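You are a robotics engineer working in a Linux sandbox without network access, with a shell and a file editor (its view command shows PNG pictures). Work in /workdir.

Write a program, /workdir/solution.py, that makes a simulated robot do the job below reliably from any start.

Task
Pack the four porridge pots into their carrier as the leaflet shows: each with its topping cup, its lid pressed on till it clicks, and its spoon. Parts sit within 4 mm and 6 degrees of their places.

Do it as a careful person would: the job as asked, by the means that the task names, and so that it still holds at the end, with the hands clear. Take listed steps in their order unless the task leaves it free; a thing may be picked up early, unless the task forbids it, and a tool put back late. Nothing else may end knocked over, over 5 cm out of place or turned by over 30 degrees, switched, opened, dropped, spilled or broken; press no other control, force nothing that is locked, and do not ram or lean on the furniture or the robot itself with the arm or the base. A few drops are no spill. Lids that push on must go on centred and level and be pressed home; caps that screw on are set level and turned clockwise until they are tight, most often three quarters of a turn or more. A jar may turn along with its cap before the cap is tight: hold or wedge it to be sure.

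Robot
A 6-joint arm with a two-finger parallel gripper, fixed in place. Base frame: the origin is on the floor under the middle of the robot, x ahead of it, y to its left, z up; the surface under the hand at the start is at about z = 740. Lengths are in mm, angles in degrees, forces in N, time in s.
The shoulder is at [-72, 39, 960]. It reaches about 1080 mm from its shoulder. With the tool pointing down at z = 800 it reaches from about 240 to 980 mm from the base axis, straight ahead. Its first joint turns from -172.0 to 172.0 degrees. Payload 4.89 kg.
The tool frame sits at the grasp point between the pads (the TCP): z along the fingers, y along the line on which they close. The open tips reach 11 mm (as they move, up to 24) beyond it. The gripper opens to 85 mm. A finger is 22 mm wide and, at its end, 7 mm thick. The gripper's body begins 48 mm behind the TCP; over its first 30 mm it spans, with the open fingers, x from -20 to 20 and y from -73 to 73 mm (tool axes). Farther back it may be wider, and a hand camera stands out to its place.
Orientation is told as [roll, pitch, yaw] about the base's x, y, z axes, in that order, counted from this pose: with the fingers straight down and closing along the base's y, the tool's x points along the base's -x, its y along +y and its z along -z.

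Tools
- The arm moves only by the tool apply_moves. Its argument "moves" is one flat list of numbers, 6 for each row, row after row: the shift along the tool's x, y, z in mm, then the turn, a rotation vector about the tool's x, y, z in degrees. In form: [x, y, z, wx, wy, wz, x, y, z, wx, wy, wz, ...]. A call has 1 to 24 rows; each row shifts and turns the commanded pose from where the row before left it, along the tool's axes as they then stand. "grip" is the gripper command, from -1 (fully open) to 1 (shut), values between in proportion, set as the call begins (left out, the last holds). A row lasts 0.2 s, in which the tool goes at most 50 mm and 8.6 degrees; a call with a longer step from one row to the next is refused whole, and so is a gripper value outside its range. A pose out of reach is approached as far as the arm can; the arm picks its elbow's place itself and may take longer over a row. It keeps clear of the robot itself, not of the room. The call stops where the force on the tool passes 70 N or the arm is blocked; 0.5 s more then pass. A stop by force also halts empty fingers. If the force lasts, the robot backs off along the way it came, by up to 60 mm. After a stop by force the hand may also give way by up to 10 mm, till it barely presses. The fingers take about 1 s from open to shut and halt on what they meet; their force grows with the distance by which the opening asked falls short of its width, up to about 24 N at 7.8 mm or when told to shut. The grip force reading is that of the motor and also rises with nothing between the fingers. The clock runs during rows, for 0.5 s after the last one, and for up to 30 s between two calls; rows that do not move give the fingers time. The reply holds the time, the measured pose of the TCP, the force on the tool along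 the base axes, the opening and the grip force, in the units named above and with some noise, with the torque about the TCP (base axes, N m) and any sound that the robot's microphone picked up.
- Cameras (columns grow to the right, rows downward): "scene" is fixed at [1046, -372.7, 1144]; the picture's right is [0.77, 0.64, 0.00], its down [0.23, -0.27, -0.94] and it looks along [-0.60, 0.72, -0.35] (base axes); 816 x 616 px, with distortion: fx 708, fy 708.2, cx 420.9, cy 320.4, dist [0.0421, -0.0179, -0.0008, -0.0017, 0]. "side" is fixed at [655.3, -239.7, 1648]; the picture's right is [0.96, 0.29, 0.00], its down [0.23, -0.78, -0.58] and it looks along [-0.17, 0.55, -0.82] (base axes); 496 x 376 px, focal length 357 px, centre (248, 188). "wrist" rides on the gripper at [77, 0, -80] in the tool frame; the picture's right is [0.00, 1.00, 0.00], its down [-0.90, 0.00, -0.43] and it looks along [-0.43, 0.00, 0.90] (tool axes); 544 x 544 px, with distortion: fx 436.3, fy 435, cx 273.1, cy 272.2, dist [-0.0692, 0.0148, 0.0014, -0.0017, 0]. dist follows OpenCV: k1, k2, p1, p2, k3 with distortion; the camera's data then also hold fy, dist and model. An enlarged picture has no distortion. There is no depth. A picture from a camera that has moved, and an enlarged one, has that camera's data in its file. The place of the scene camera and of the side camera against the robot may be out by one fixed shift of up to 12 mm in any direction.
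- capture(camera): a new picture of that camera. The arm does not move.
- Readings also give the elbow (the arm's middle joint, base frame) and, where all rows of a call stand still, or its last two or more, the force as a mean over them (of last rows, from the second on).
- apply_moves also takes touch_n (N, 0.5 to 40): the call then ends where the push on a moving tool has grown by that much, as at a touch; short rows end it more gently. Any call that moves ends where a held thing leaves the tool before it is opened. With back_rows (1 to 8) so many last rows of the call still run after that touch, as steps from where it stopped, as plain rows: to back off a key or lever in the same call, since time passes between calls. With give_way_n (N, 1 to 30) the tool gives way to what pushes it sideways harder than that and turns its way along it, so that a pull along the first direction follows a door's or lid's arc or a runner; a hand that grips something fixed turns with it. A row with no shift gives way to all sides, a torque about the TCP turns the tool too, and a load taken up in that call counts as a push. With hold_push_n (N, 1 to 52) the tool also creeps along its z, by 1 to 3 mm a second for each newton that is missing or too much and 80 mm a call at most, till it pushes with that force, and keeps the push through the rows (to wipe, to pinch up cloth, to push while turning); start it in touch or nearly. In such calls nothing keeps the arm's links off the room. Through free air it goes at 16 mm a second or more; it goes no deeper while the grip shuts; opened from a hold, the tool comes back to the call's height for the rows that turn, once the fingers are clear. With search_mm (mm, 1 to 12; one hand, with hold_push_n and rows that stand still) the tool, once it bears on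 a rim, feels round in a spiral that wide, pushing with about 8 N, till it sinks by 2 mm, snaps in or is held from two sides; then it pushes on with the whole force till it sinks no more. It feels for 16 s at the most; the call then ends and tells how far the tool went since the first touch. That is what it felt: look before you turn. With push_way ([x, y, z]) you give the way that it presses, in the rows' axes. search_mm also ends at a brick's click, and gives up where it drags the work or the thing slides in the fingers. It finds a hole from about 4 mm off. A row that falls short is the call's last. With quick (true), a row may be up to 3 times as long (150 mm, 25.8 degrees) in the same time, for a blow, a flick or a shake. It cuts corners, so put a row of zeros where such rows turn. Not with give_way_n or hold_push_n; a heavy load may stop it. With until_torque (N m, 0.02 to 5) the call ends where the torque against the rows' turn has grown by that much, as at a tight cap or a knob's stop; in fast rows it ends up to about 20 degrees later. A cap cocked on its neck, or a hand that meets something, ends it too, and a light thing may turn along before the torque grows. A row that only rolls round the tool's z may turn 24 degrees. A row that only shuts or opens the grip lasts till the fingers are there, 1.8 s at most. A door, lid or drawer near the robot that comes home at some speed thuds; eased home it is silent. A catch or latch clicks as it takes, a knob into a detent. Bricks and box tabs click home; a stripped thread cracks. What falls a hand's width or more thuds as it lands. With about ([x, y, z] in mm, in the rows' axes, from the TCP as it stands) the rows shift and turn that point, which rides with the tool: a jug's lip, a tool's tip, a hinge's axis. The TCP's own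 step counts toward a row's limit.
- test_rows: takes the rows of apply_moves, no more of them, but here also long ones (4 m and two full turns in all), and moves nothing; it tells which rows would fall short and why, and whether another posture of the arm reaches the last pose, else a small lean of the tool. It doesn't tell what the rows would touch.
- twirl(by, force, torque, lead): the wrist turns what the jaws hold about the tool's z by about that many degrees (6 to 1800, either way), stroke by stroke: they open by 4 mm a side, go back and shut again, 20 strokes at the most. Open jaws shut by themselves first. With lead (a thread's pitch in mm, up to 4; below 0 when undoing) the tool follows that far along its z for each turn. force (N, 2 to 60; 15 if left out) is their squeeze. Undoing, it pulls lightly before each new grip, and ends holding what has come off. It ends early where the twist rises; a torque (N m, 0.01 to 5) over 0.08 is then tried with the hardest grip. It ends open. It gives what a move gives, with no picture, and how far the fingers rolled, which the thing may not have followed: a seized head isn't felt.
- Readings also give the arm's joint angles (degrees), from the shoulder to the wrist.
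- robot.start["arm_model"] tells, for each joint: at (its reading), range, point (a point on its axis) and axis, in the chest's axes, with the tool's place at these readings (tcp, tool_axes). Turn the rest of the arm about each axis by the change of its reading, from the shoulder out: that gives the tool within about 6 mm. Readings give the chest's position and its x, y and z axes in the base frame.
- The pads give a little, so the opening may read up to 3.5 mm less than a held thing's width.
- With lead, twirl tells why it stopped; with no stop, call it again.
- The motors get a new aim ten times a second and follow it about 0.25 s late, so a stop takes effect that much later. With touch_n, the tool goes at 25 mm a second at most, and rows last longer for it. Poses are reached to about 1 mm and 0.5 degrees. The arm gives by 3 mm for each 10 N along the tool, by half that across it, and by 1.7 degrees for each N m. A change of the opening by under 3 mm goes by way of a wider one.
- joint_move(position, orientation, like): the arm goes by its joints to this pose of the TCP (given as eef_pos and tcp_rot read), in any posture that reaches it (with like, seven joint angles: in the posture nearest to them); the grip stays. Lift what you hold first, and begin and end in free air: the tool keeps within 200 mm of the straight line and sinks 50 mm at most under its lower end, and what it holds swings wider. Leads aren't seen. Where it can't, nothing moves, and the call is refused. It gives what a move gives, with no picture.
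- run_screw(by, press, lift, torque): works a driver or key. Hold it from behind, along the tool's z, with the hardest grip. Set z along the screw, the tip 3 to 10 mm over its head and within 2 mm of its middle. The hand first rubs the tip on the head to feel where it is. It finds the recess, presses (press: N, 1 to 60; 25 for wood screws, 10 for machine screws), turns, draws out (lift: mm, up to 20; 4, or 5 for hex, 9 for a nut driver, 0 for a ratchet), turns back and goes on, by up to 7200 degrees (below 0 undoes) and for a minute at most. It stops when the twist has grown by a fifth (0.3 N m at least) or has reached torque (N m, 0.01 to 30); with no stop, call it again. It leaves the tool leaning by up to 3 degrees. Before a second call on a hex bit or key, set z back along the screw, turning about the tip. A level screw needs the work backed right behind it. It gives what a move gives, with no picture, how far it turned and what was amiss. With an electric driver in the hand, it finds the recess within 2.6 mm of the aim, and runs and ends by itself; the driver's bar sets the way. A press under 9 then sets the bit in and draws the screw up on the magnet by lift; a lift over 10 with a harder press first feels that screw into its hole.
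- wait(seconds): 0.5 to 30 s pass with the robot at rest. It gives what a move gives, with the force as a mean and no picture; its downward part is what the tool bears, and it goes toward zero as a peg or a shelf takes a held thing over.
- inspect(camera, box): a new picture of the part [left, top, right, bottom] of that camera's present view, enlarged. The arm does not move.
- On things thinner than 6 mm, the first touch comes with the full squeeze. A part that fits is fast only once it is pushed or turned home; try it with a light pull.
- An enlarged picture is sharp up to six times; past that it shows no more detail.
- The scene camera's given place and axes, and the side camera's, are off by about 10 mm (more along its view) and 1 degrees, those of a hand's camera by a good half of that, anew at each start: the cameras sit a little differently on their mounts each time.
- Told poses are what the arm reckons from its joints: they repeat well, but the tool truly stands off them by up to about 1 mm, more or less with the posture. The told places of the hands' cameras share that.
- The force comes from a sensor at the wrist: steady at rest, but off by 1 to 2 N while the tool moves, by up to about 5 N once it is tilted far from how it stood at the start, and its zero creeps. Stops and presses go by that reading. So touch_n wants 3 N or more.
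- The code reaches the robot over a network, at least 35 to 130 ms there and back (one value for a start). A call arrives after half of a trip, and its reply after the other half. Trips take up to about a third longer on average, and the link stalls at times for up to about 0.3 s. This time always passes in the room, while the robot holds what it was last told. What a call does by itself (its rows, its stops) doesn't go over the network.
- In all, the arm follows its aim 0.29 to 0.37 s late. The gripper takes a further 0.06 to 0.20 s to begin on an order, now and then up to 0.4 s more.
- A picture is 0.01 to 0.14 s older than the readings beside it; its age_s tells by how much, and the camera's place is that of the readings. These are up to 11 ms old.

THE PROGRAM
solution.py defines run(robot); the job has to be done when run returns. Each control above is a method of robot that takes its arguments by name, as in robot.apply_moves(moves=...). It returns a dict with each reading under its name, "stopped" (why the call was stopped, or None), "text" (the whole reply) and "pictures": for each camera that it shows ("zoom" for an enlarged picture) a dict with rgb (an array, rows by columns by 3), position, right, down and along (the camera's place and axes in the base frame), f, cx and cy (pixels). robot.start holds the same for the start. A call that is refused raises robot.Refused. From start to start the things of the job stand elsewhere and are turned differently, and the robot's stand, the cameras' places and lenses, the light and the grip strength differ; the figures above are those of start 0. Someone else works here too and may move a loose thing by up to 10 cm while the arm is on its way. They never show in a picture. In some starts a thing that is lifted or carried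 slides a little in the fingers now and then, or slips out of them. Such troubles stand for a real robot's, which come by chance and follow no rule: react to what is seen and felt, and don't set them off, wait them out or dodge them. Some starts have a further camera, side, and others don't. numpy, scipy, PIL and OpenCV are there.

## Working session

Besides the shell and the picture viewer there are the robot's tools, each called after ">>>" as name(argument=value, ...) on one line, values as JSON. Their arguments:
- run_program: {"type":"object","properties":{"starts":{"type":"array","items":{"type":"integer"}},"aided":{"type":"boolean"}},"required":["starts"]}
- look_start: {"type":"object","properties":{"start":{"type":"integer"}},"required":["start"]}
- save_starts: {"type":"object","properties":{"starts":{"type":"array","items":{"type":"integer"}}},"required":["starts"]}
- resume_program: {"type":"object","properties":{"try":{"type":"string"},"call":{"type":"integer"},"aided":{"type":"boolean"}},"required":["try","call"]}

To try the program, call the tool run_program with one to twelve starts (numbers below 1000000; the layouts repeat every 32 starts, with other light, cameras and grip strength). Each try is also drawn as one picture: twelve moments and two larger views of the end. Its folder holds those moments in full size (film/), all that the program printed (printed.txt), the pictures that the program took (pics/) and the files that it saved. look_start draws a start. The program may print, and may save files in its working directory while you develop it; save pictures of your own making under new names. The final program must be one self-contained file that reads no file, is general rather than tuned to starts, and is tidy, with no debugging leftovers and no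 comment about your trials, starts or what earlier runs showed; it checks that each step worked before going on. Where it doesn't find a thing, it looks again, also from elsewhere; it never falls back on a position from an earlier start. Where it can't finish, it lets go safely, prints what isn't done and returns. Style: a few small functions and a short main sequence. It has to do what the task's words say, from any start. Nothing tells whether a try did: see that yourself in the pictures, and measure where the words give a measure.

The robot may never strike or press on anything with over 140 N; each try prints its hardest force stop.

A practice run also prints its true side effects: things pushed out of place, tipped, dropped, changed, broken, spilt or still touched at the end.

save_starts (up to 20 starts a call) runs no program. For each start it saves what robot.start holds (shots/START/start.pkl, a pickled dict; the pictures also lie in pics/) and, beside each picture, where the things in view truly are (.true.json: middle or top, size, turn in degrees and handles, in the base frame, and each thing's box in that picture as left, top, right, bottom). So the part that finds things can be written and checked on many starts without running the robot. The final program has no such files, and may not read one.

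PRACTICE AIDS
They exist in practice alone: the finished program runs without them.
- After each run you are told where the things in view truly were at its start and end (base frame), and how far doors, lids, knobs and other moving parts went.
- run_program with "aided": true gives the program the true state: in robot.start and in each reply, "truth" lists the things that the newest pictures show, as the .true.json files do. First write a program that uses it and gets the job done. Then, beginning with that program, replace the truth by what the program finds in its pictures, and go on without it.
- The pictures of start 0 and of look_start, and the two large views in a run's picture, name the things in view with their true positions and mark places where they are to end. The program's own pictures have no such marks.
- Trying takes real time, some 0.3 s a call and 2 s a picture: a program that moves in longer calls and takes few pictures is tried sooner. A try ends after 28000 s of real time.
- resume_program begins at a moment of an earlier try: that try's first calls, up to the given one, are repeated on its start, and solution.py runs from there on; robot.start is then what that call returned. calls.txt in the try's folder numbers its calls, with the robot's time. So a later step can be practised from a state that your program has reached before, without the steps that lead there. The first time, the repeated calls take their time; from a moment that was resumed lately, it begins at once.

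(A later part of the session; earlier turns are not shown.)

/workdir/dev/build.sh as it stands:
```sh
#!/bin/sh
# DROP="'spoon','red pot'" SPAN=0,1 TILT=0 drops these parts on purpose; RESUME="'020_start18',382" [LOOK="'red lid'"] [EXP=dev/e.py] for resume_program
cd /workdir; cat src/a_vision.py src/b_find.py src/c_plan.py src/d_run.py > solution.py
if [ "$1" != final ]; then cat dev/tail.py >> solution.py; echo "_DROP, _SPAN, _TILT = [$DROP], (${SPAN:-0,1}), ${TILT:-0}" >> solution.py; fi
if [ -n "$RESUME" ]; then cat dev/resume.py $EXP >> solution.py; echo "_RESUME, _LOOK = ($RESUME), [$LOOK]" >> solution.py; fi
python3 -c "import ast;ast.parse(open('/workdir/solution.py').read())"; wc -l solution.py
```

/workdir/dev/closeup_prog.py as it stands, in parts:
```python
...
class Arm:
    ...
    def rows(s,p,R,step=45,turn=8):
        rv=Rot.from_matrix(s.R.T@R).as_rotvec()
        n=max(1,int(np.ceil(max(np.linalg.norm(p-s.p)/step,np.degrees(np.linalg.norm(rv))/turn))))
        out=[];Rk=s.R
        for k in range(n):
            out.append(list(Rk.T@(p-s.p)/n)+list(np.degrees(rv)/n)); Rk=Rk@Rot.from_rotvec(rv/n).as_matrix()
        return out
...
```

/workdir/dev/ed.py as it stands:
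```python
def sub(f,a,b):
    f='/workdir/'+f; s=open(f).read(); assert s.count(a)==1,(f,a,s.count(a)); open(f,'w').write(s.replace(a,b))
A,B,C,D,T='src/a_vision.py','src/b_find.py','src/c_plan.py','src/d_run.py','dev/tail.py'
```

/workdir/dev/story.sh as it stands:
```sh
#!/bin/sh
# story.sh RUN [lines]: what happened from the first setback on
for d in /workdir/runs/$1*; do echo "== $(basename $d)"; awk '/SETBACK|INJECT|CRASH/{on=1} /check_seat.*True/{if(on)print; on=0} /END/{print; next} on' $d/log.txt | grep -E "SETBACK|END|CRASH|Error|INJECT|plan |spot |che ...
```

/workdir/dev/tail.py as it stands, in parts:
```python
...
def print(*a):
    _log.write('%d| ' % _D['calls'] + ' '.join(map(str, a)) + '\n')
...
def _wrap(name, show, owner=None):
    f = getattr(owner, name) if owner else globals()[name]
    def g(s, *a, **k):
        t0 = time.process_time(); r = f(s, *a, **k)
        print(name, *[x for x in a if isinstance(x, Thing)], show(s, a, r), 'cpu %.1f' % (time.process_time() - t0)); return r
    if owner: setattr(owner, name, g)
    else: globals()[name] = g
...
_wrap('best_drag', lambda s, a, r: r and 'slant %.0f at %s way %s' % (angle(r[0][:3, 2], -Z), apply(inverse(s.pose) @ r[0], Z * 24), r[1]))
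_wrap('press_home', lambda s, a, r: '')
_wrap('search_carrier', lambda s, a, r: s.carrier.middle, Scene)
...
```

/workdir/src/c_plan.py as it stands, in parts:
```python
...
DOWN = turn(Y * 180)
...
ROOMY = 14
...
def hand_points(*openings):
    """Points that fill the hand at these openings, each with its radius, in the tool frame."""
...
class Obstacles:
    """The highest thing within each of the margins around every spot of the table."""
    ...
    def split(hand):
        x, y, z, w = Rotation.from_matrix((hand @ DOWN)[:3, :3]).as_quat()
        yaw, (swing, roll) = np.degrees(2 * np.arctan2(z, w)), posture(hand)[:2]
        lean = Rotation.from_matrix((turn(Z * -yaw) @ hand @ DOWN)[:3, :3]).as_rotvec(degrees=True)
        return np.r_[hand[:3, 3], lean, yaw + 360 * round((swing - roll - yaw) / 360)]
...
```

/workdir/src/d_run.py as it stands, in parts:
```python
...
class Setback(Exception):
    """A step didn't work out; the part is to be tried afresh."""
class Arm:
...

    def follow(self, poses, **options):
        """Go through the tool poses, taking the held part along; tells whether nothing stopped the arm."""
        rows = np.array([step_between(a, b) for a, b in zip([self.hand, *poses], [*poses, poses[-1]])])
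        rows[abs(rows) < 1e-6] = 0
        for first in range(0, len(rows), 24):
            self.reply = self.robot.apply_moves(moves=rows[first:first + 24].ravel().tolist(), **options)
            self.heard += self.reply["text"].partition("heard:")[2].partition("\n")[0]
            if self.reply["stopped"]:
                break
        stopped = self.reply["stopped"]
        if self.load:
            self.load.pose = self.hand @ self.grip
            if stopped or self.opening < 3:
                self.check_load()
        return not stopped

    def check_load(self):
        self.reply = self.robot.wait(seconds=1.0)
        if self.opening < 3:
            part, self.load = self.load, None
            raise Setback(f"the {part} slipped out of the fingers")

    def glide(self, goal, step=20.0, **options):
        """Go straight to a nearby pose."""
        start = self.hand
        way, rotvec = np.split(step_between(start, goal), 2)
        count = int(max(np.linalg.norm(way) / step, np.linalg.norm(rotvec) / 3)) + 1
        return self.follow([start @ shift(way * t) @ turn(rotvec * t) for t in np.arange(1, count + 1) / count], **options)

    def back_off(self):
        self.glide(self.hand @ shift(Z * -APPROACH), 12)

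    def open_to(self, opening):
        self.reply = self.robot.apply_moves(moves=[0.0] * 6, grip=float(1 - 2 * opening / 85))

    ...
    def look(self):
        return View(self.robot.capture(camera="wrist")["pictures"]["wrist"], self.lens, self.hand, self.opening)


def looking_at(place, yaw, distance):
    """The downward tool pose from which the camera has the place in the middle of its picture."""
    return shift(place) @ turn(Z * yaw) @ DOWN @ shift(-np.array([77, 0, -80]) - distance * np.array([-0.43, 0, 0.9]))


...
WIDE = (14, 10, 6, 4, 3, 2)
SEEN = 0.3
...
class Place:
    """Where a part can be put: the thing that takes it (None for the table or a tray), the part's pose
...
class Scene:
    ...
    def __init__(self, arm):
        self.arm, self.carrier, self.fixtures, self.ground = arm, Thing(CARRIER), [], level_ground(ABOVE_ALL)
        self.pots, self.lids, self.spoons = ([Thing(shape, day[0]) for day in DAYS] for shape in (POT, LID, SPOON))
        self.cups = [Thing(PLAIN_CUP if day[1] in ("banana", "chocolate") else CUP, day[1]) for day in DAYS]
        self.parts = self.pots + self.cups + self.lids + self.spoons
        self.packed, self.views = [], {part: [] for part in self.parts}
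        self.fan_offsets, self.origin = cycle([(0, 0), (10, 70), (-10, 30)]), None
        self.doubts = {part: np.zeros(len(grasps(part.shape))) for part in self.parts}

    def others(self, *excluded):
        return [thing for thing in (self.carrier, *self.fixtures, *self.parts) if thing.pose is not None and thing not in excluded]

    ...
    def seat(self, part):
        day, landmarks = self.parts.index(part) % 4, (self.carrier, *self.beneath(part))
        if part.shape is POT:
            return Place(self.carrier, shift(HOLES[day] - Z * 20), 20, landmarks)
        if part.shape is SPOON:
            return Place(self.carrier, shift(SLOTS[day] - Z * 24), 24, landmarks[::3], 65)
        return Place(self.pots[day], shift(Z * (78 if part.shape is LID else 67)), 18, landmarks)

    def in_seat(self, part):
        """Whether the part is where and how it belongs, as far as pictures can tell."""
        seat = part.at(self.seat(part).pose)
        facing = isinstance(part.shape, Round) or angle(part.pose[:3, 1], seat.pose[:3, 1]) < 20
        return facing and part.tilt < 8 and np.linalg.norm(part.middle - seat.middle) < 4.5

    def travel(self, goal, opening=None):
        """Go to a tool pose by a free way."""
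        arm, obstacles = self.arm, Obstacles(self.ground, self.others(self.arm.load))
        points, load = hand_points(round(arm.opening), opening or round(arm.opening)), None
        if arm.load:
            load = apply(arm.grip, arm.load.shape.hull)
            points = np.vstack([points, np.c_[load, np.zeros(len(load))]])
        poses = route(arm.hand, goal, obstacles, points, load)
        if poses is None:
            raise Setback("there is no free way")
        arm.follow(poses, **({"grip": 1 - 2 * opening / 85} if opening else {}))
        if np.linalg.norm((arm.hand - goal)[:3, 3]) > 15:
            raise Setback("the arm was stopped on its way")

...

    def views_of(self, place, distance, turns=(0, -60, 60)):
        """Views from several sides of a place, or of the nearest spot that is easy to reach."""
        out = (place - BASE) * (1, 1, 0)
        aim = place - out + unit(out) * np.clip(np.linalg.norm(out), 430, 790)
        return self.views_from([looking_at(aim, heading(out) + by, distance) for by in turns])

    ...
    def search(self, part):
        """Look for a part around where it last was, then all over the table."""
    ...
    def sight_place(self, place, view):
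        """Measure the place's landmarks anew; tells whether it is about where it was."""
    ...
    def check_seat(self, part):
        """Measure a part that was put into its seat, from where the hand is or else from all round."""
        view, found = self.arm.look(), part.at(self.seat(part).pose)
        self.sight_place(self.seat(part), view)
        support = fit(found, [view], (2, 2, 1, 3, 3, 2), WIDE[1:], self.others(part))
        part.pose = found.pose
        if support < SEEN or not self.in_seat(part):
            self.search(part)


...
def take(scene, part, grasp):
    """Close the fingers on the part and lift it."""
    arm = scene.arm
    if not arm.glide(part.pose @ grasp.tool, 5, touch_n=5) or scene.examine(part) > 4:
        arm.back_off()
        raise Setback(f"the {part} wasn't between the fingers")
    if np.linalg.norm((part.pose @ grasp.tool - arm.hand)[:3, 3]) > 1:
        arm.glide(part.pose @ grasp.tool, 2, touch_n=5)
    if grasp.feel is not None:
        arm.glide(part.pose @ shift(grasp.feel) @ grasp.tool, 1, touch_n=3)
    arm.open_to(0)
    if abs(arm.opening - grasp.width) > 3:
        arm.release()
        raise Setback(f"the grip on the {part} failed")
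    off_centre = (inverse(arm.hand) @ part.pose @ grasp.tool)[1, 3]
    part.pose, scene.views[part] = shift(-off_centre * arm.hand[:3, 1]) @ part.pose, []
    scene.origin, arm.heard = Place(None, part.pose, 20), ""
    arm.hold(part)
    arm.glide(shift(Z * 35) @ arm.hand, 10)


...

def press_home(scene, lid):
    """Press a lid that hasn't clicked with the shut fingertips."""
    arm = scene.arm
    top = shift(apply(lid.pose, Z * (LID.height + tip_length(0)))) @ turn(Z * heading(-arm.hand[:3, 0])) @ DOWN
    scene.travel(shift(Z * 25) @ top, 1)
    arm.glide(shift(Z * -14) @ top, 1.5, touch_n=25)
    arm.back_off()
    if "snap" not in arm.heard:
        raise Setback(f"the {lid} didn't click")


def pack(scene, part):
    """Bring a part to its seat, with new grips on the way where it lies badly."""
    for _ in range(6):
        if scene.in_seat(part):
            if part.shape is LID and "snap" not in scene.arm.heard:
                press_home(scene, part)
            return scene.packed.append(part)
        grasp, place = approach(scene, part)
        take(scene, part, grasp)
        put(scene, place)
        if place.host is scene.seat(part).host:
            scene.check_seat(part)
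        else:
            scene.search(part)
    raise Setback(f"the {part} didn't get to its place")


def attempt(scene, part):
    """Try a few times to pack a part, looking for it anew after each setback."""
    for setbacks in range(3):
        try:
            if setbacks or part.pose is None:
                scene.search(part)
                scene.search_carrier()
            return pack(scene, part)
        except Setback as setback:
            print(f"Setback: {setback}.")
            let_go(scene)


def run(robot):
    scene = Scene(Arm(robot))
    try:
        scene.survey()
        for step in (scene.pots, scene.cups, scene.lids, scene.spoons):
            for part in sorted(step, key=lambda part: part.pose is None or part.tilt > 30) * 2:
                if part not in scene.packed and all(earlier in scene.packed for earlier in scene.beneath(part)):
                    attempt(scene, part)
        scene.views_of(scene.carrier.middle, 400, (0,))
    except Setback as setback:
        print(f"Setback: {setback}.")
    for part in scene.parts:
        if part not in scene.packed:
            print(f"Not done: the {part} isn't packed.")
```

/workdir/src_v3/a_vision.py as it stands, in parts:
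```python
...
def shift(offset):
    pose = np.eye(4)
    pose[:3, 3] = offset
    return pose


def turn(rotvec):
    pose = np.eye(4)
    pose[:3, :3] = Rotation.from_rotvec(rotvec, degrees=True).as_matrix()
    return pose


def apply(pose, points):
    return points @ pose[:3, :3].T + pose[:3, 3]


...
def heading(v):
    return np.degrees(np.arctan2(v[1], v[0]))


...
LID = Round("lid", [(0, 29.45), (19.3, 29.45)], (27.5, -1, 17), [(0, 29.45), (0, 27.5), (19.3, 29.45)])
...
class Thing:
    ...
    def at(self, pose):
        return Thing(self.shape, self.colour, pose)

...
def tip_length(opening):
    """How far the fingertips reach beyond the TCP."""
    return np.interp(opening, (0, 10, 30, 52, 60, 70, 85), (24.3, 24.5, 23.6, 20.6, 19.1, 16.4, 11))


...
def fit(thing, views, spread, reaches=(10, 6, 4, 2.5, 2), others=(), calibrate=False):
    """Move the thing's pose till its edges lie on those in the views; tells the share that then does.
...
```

```bash
cd /workdir/dev; python3 - <<'E'
from ed import *
sub(D,'''    def follow(self, poses, **options):''','''    def order(self, control, **arguments):
        try:
            self.reply = control(**arguments)
        except self.robot.Refused as refusal:
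            raise Setback(f"the robot refused: {refusal}") from refusal
        self.heard += self.reply["text"].partition("heard:")[2].partition("\\n")[0]

    def follow(self, poses, **options):''')
sub(D,'''            self.reply = self.robot.apply_moves(moves=rows[first:first + 24].ravel().tolist(), **options)
            self.heard += self.reply["text"].partition("heard:")[2].partition("\\n")[0]
''','''            self.order(self.robot.apply_moves, moves=rows[first:first + 24].ravel().tolist(), **options)
''')
sub(D,"        self.reply = self.robot.wait(seconds=1.0)","        self.order(self.robot.wait, seconds=1.0)")
sub(D,"        self.reply = self.robot.apply_moves(moves=[0.0] * 6, grip=float(1 - 2 * opening / 85))","        self.order(self.robot.apply_moves, moves=[0.0] * 6, grip=grip_for(opening))")
sub(D,'''{"grip": 1 - 2 * opening / 85}''','''{"grip": grip_for(opening)}''')
sub(D,'''def looking_at(place''','''def grip_for(opening):
    return float(np.clip(1 - 2 * opening / 85, -1, 1))


def looking_at(place''')
sub(D,'''        views = []
        for hand in hands:
            with suppress(Setback):
                self.travel(hand, 85)
''','''        """Views from these tool poses, each raised as far as it takes to keep clear."""
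        views, headroom = [], Obstacles(self.ground, self.others()).headroom(np.array(hands), hand_points(85), ROOMY)
        for hand, room in zip(hands, headroom):
            with suppress(Setback):
                self.travel(shift(Z * max(18 - room, 0)) @ hand, 85)
''')
sub(D,"def views_of(self, place, distance, turns=(0, -60, 60)):","def views_of(self, place, distance, turns=(-110, 0, 110)):")
sub(D,'''        view, found = self.arm.look(), part.at(self.seat(part).pose)
        self.sight_place(self.seat(part), view)
        support = fit(found, [view], (2, 2, 1, 3, 3, 2), WIDE[1:], self.others(part))
        part.pose = found.pose
        if support < SEEN or not self.in_seat(part):
            self.search(part)
''','''        view, part.pose = self.arm.look(), self.seat(part).pose
        if not self.sight_place(self.seat(part), view):
            raise Setback(f"the place for the {part} isn't where it was")
        if fit(part, [view], (2, 2, 1, 3, 3, 2), WIDE[1:], self.others(part)) < SEEN or not self.in_seat(part):
            self.search(part)
''')
sub(D,'''    scene.origin, arm.heard = Place(None, part.pose, 20), ""
''','''    scene.origin = Place(None, part.pose, 20)
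''')
sub(D,'''def press_home(scene, lid):
    """Press a lid that hasn't clicked with the shut fingertips."""
    arm = scene.arm
    top = shift(apply(lid.pose, Z * (LID.height + tip_length(0)))) @ turn(Z * heading(-arm.hand[:3, 0])) @ DOWN
    scene.travel(shift(Z * 25) @ top, 1)
    arm.glide(shift(Z * -14) @ top, 1.5, touch_n=25)
    arm.back_off()
    if "snap" not in arm.heard:
        raise Setback(f"the {lid} didn't click")
''','''def press_home(scene, lid):
    """Press a lid with the shut fingertips unless it has clicked already; tells whether it then has."""
    arm = scene.arm
    if "snap" not in arm.heard:
        top = shift(apply(lid.pose, Z * (LID.height + tip_length(0)))) @ turn(Z * heading(-arm.hand[:3, 0])) @ DOWN
        scene.travel(shift(Z * 20) @ top, 1)
        arm.glide(shift(Z * -14) @ top, 1.5, touch_n=25)
        arm.back_off()
    return "snap" in arm.heard
''')
sub(D,'''            if part.shape is LID and "snap" not in scene.arm.heard:
                press_home(scene, part)
            return scene.packed.append(part)
''','''            if part.shape is not LID or press_home(scene, part):
                return scene.packed.append(part)
            scene.search(part)
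''')
sub(D,'''    for setbacks in range(3):
''','''    scene.arm.heard = ""
    for setbacks in range(3):
''')
sub(D,'''        scene.views_of(scene.carrier.middle, 400, (0,))
''','''        scene.arm.glide(shift(Z * 80) @ scene.arm.hand)
''')
sub(T,"""_wrap('press_home', lambda s, a, r: '')""","")
E
grep -h -B8 "check_seat" ../runs/02[4-7]*/log.txt | grep " fit " | awk '{print $3,$4,$6}' | sed -E 's/^\w+ //' | awk '{a[$1]=a[$1]" "$2} END{for(k in a) print k,a[k]}' | python3 -c "
import sys,numpy as np
for l in sys.stdin:
    k,*v=l.split(); print(k,len(v),np.percentile(np.array(v,float),[0,1,10,50]))"; grep -n -A12 "def follow" ../src/d_run.py | head -30
```

```text
lid 54 [0.6    0.6265 0.67   0.72  ]
pot 86 [0.   0.   0.52 0.67]
carrier 140 [0.56 0.56 0.65 0.73]
spoon 26 [0.5    0.5125 0.59   0.68  ]
cup 58 [0.   0.   0.   0.59]
31:    def follow(self, poses, **options):
32-        """Go through the tool poses, taking the held part along; tells whether nothing stopped the arm."""
33-        rows = np.array([step_between(a, b) for a, b in zip([self.hand, *poses], [*poses, poses[-1]])])
34-        rows[abs(rows) < 1e-6] = 0
35-        for first in range(0, len(rows), 24):
36-            self.order(self.robot.apply_moves, moves=rows[first:first + 24].ravel().tolist(), **options)
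37-            if self.reply["stopped"]:
38-                break
39-        stopped = self.reply["stopped"]
40-        if self.load:
41-            self.load.pose = self.hand @ self.grip
42-            if stopped or self.opening < 3:
43-                self.check_load()
```

```bash
cd /workdir; sed -i 's/scene.travel(shift(Z \* 20) @ top, 1)/scene.travel(shift(Z * 25) @ top, 1)/' src/d_run.py; DROP="'raspberry','red lid'" SPAN=0.9,1 sh dev/build.sh
```

```text
1556 solution.py
```

>>> run_program(starts=[27,28,29], aided=true)

```text
start 27: the program ran to its end; ended at 667 s after 334 calls; force stops 0; side effects: none; picture: runs/029_start27/film.png
truly, at the start (base frame, mm): pot carrier middle [500.0, 476.0, 756.0], turned -135.0 degrees; porridge pot middle [350.0, 523.0, 782.0], turned -62.0 degrees; hazelnut cup middle [76.0, 733.0, 754.0], turned 108.0 degrees; porridge spoon middle [248.0, 571.0, 804.0], turned -45.0 degrees; porridge pot middle [251.0, 848.0, 787.0], turned 152.0 degrees; chocolate cup middle [716.0, 49.0, 759.0], turned 63.0 degrees; porridge spoon middle [177.0, 641.0, 804.0], turned -45.0 degrees; porridge pot middle [370.0, 887.0, 782.0], turned -66.0 degrees; raspberry cup middle [428.0, 747.0, 764.0], turned 92.0 degrees; porridge spoon middle [601.0, 193.0, 804.0], turned -41.0 degrees; porridge pot middle [295.0, 630.0, 792.0], turned 171.0 degrees; banana cup middle [613.0, 267.0, 764.0], turned -25.0 degrees; porridge spoon middle [676.0, 127.0, 804.0], turned -41.0 degrees; pot lid middle [697.0, 341.0, 760.0], turned 111.0 degrees; pot lid middle [895.0, 255.0, 757.0], turned -17.0 degrees; pot lid middle [880.0, 412.0, 750.0], turned 10.0 degrees
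truly, at the end (base frame, mm): pot carrier middle [500.0, 476.0, 756.0], turned -135.0 degrees; porridge pot middle [592.0, 548.0, 796.0], turned -77.0 degrees; hazelnut cup middle [593.0, 548.0, 834.0], turned 63.0 degrees; porridge spoon middle [557.0, 585.0, 803.0], turned -136.0 degrees; porridge pot middle [538.0, 494.0, 796.0], turned 66.0 degrees; chocolate cup middle [539.0, 493.0, 834.0], turned 177.0 degrees; porridge spoon middle [501.0, 530.0, 803.0], turned -136.0 degrees; porridge pot middle [483.0, 439.0, 796.0], turned -91.0 degrees; raspberry cup middle [484.0, 439.0, 834.0], turned 38.0 degrees; porridge spoon middle [445.0, 475.0, 803.0], turned -135.0 degrees; porridge pot middle [426.0, 383.0, 796.0], turned 147.0 degrees; banana cup middle [426.0, 383.0, 834.0], turned -11.0 degrees; porridge spoon middle [391.0, 419.0, 803.0], turned -136.0 degrees; pot lid middle [592.0, 548.0, 841.0], turned 45.0 degrees; pot lid middle [538.0, 494.0, 841.0], turned 68.0 degrees; pot lid middle [483.0, 439.0, 841.0], turned 33.0 degrees

start 28: the program ran to its end; ended at 816 s after 377 calls; force stops 0; side effects: none; picture: runs/029_start28/film.png
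truly, at the start (base frame, mm): pot carrier middle [463.0, 503.0, 756.0], turned -45.0 degrees; porridge pot middle [114.0, 548.0, 782.0], turned 8.0 degrees; hazelnut cup middle [311.0, 350.0, 754.0], turned -82.0 degrees; porridge spoon middle [177.0, 570.0, 804.0], turned -45.0 degrees; porridge pot middle [325.0, 486.0, 782.0], turned -34.0 degrees; chocolate cup middle [839.0, 371.0, 754.0], turned -134.0 degrees; porridge spoon middle [107.0, 641.0, 804.0], turned -45.0 degrees; porridge pot middle [306.0, 873.0, 782.0], turned -111.0 degrees; raspberry cup middle [220.0, 496.0, 760.0], turned -28.0 degrees; porridge spoon middle [531.0, 217.0, 804.0], turned -45.0 degrees; porridge pot middle [228.0, 753.0, 792.0], turned 172.0 degrees; banana cup middle [389.0, 402.0, 754.0], turned -113.0 degrees; porridge spoon middle [602.0, 146.0, 804.0], turned -45.0 degrees; pot lid middle [668.0, 375.0, 760.0], turned 58.0 degrees; pot lid middle [593.0, 266.0, 760.0], turned 155.0 degrees; pot lid middle [730.0, 130.0, 750.0], turned 134.0 degrees
truly, at the end (base frame, mm): pot carrier middle [463.0, 503.0, 756.0], turned -45.0 degrees; porridge pot middle [392.0, 596.0, 796.0], turned 13.0 degrees; hazelnut cup middle [392.0, 596.0, 834.0], turned -67.0 degrees; porridge spoon middle [355.0, 561.0, 803.0], turned -45.0 degrees; porridge pot middle [446.0, 539.0, 796.0], turned 1.0 degrees; chocolate cup middle [446.0, 538.0, 834.0], turned -89.0 degrees; porridge spoon middle [411.0, 506.0, 803.0], turned -45.0 degrees; porridge pot middle [501.0, 485.0, 796.0], turned -136.0 degrees; raspberry cup middle [501.0, 485.0, 834.0], turned -30.0 degrees; porridge spoon middle [465.0, 449.0, 803.0], turned -46.0 degrees; porridge pot middle [556.0, 431.0, 796.0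], turned 138.0 degrees; banana cup middle [557.0, 431.0, 834.0], turned -129.0 degrees; porridge spoon middle [522.0, 395.0, 803.0], turned -46.0 degrees; pot lid middle [392.0, 596.0, 841.0], turned 103.0 degrees; pot lid middle [446.0, 539.0, 841.0], turned -30.0 degrees; pot lid middle [501.0, 485.0, 841.0], turned 169.0 degrees

start 29: the program ran to its end; ended at 780 s after 384 calls; force stops 0; side effects: none; picture: runs/029_start29/film.png
truly, at the start (base frame, mm): pot carrier middle [534.0, 432.0, 756.0], turned -45.0 degrees; porridge pot middle [607.0, 503.0, 782.0], turned -68.0 degrees; hazelnut cup middle [161.0, 693.0, 759.0], turned 170.0 degrees; porridge spoon middle [241.0, 509.0, 804.0], turned -45.0 degrees; porridge pot middle [479.0, 740.0, 782.0], turned -126.0 degrees; chocolate cup middle [859.0, 353.0, 754.0], turned -143.0 degrees; porridge spoon middle [170.0, 579.0, 804.0], turned -45.0 degrees; porridge pot middle [294.0, 710.0, 792.0], turned 172.0 degrees; raspberry cup middle [260.0, 372.0, 754.0], turned 17.0 degrees; porridge spoon middle [596.0, 139.0, 804.0], turned -44.0 degrees; porridge pot middle [500.0, 633.0, 782.0], turned 77.0 degrees; banana cup middle [414.0, 261.0, 754.0], turned -91.0 degrees; porridge spoon middle [668.0, 70.0, 804.0], turned -44.0 degrees; pot lid middle [682.0, 453.0, 750.0], turned 46.0 degrees; pot lid middle [747.0, 7.0, 750.0], turned 150.0 degrees; pot lid middle [702.0, 260.0, 760.0], turned 41.0 degrees
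truly, at the end (base frame, mm): pot carrier middle [534.0, 432.0, 756.0], turned -45.0 degrees; porridge pot middle [462.0, 525.0, 796.0], turned -53.0 degrees; hazelnut cup middle [462.0, 525.0, 834.0], turned 136.0 degrees; porridge spoon middle [425.0, 489.0, 803.0], turned -45.0 degrees; porridge pot middle [517.0, 469.0, 796.0], turned -100.0 degrees; chocolate cup middle [517.0, 469.0, 834.0], turned -122.0 degrees; porridge spoon middle [479.0, 434.0, 803.0], turned -45.0 degrees; porridge pot middle [571.0, 414.0, 796.0], turned 146.0 degrees; raspberry cup middle [571.0, 414.0, 834.0], turned -16.0 degrees; porridge spoon middle [535.0, 378.0, 803.0], turned -45.0 degrees; porridge pot middle [626.0, 359.0, 796.0], turned 62.0 degrees; banana cup middle [627.0, 359.0, 834.0], turned -96.0 degrees; porridge spoon middle [591.0, 323.0, 803.0], turned -45.0 degrees; pot lid middle [462.0, 525.0, 841.0], turned -171.0 degrees; pot lid middle [517.0, 469.0, 841.0], turned 115.0 degrees; pot lid middle [571.0, 414.0, 841.0], turned 65.0 degrees
```

```bash
cd /workdir; sh dev/story.sh 029 30; cp src/* src_v3/
```

```text
== 029_start27
149| INJECT raspberry cup [470.8 454.9 863.1]
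158| spot raspberry cup sure [407.6 559.2 754.2] tilt 1 ERR [ 0.6 -0.8 0.2] tilt 1/0
160| plan raspberry cup z 17 lean 12 w 52 slant 11/12 st 496/458 to pot tilt 0
176| check_seat raspberry cup True off [ 0.6 -0.2 -0.1] tilt 0.1
199| INJECT red lid [592.7 548.9 873.4]
208| spot red lid sure [641.3 477.6 750. ] tilt 1 ERR [ 0.3 -0.4 0. ] tilt 1/0
210| plan red lid z 1 lean 12 w 58 slant 13/12 st 632/613 to pot tilt 0
226| check_seat red lid True off [-0.1 -0.1 0.1] tilt 0.3
334| END packed 16
== 029_start28
132| !! chocolate cup wasn't between the fingers
138| spot chocolate cup sure [838.5 371.4 754.2] tilt 1 ERR [-0.5 0.4 0.2] tilt 1/0
140| plan chocolate cup z 17 lean 12 w 52 slant 12/12 st 698/515 to pot tilt 0
155| check_seat chocolate cup True off [-0.1 0.1 -0.5] tilt 0.1
165| INJECT raspberry cup [499.8 486. 863.5]
175| spot raspberry cup sure [415.2 440.9 763. ] tilt 71 ERR [0.2 0.9 0. ] tilt 71/69
177| plan raspberry cup z 17 lean 24 w 52 slant 49/24 st 319/651 to pot tilt 0
192| check_seat raspberry cup True off [ 0.8 -0.2 -0.3] tilt 0.2
216| INJECT red lid [390.7 597.1 874.3]
225| spot red lid sure [297.1 456.5 750. ] tilt 179 ERR [0.1 0.5 0. ] tilt 179/180
227| plan red lid z 10 lean 120 w 58 slant 60/32 st 322/524 to None tilt 88
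247| spot red lid sure [297.4 460.7 769.5] tilt 90 ERR [-0.6 1.7 -0.5] tilt 90/90
247| plan red lid z 7 lean 35 w 58 slant 57/35 st 322/641 to pot tilt 0
264| check_seat red lid True off [-0.4 0. 0. ] tilt 0.4
377| END packed 16
== 029_start29
132| INJECT raspberry cup [570. 413.7 863.5]
142| spot raspberry cup sure [404.8 413.8 754. ] tilt 180 ERR [-1.2 -0.2 0. ] tilt 180/180
144| plan raspberry cup z 18 lean 135 w 49 slant 45/54 st 322/344 to None tilt 88
159| spot raspberry cup sure [347.3 488.6 762.9] tilt 69 ERR [-0.7 -0.4 -0.1] tilt 69/69
161| plan raspberry cup z 21 lean 45 w 52 slant 28/45 st 596/639 to None tilt 0
169| plan banana cup z 17 lean 0 w 52 slant 1/0 st 320/575 to pot tilt 0
184| check_seat banana cup True off [0.8 0.1 0.3] tilt 0.2
236| INJECT red lid [461.4 525. 874.5]
245| spot red lid sure [497.8 512.4 857.7] tilt 0 ERR [-1.2 -0.6 -0.3] tilt 0/0
247| plan red lid z 1 lean 12 w 58 slant 12/12 st 639/607 to pot tilt 0
263| check_seat red lid True off [ 0.3 -0.4 0.1] tilt 0.6
298| !! blue lid wasn't between the fingers
305| spot blue lid sure [405.9 381.7 749.9] tilt 1 ERR [-111.1 -87.3 -91.1] tilt 1/0
307| plan blue lid z 1 lean 12 w 58 slant 12/12 st 456/621 to pot tilt 0
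322| check_seat blue lid True off [ 0. -0.4 0. ] tilt 1.5
384| END packed 16
```

```bash
cd /workdir; awk -F'|' '$1>=144 && $1<=228' runs/029_start29/log.txt | grep -vE " fit |examine|search_carrier" | sed -E 's/ roll.*stretch/ st/; s/ +/ /g' | cut -c1-200 | grep -vE "^(17[0-9]|18[0-3])\|" | head -60
```

```text
144| plan raspberry cup z 18 lean 135 w 49 slant 45/54 st 322/344 to None tilt 88 cpu 2.0
147| mv {'touch_n': 5} [386.6, 411.1, 767.2] F [0.4, 0.5, 2.0] w 68.3
149| mv {'grip': 1.0} [386.5, 411.1, 767.1] F [0.5, -0.3, 2.1] w 47.6
151| mv {} [347.4, 403.0, 825.6] F [0.5, -0.2, 1.7] w 0.0 stopped in row 21: the held thing left the tool; the commanded pose is now the measured one
152| SETBACK the raspberry cup slipped out of the fingers
152| Setback: the raspberry cup slipped out of the fingers.
159| spot raspberry cup sure [347.3 488.6 762.9] tilt 69 ERR [-0.7 -0.4 -0.1] tilt 69/69 cpu 1.2
161| plan raspberry cup z 21 lean 45 w 52 slant 28/45 st 596/639 to None tilt 0 cpu 2.0
164| mv {'touch_n': 5} [354.9, 505.1, 784.8] F [-0.5, 0.8, -0.3] w 68.3
166| mv {'grip': 1.0} [354.8, 505.1, 784.9] F [-0.3, 1.0, 0.0] w 52.0
168| mv {} [290.5, 592.1, 818.9] F [0.2, 0.2, 1.5] w 0.0 stopped in row 20: the held thing left the tool; the commanded pose is now the measured one
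169| SETBACK the raspberry cup slipped out of the fingers
169| Setback: the raspberry cup slipped out of the fingers.
169| plan banana cup z 17 lean 0 w 52 slant 1/0 st 320/575 to pot tilt 0 cpu 0.2
184| check_seat banana cup True off [0.8 0.1 0.3] tilt 0.2 cpu 0.1
184| plan raspberry cup z 17 lean 12 w 52 slant 12/12 st 570/603 to pot tilt 0 cpu 0.2
192| spot raspberry cup UNSURE [281.6 622.7 764.4] tilt 1 ERR [-1.4 -0.3 0.4] tilt 1/0 cpu 2.6
212| spot raspberry cup sure [281.4 623. 764.8] tilt 2 ERR [-1.6 0. 0.8] tilt 2/0 cpu 0.2
212| plan raspberry cup z 17 lean 12 w 52 slant 13/12 st 615/606 to pot tilt 0 cpu 0.2
215| mv {'touch_n': 5} [283.3, 627.6, 790.9] F [0.2, 0.3, 0.2] w 68.3
217| mv {'touch_n': 5} [282.8, 626.1, 789.9] F [-0.2, 0.6, 0.1] w 68.3
218| mv {'grip': 1.0} [282.8, 626.2, 790.0] F [0.0, 0.6, 0.2] w 50.8
222| mv {'touch_n': 5} [574.1, 414.0, 889.6] F [0.2, 0.3, -0.7] w 50.8
223| mv {'touch_n': 5} [572.9, 413.9, 881.1] F [0.7, 0.5, -0.2] w 50.8
224| mv {'touch_n': 7} [574.9, 414.0, 860.0] F [0.1, 0.6, -0.5] w 50.8
225| lower True off [1.2 0.1 0.2] cpu 0.1
226| mv {'grip': -0.45} [574.9, 414.0, 860.0] F [0.0, 0.4, -1.0] w 62.1
228| check_seat raspberry cup True off [ 1. -0.1 -0.2] tilt 0.8 cpu 0.1
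228| plan red lid z 0 lean 0 w 58 slant 1/0 st 657/565 to pot tilt 0 cpu 0.3
```

```bash
cd /workdir; python3 - <<'E'
import glob,re,numpy as np
D=[]
for f in sorted(glob.glob('runs/0[12]*/log.txt')):
    w0=None
    for l in open(f):
        m=re.match(r"(\d+)\|    mv (\{.*?\}) .* w ([\d.]+)(.*)",l)
        if not m: continue
        w=float(m[3])
        if "'grip': 1.0" in m[2]: w0=w
        elif "'grip'" in m[2]: w0=None
        elif w0 and w0>3:
            if 'left the tool' in m[4]: print('LEFT',f[5:-8],m[1],w0,w); w0=None
            elif w>1: D.append((abs(w-w0),f[5:-8],m[1],w0,w))
D.sort(reverse=True); seen=set()
print(len(D))
for d in D:
    if (d[1],d[3]) not in seen and len(seen)<14: seen.add((d[1],d[3])); print('%.1f'%d[0],*d[1:])
E
```

```text
LEFT 014_start1 290 6.4 0.0
LEFT 017_start7 128 51.4 0.0
LEFT 017_start7 161 51.1 10.7
LEFT 018_start10 489 58.1 0.0
LEFT 018_start13 54 57.7 0.0
LEFT 018_start13 592 58.9 0.0
LEFT 018_start14 674 57.9 0.0
LEFT 018_start3 553 58.8 0.0
LEFT 018_start4 90 57.2 0.0
LEFT 018_start4 337 58.9 0.0
LEFT 018_start4 853 10.0 0.0
LEFT 019_start14 50 57.6 0.0
LEFT 029_start29 151 47.6 0.0
LEFT 029_start29 168 52.0 0.0
3057
14.8 024_start16 136 57.6 72.4
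1.3 019_start14 222 59.2 57.9
1.2 018_start13 633 59.2 58.0
1.2 029_start27 253 59.3 58.1
1.0 018_start4 487 59.1 58.1
1.0 017_start1 62 57.0 56.0
0.9 018_start13 409 58.9 58.0
0.8 024_start16 159 52.0 51.2
0.8 018_start10 863 58.9 58.1
0.8 018_start10 239 59.3 58.5
0.7 018_start3 537 59.1 58.4
0.6 019_start17 226 58.9 58.3
0.5 024_start20 248 58.5 58.0
0.5 024_start20 127 56.4 55.9
```

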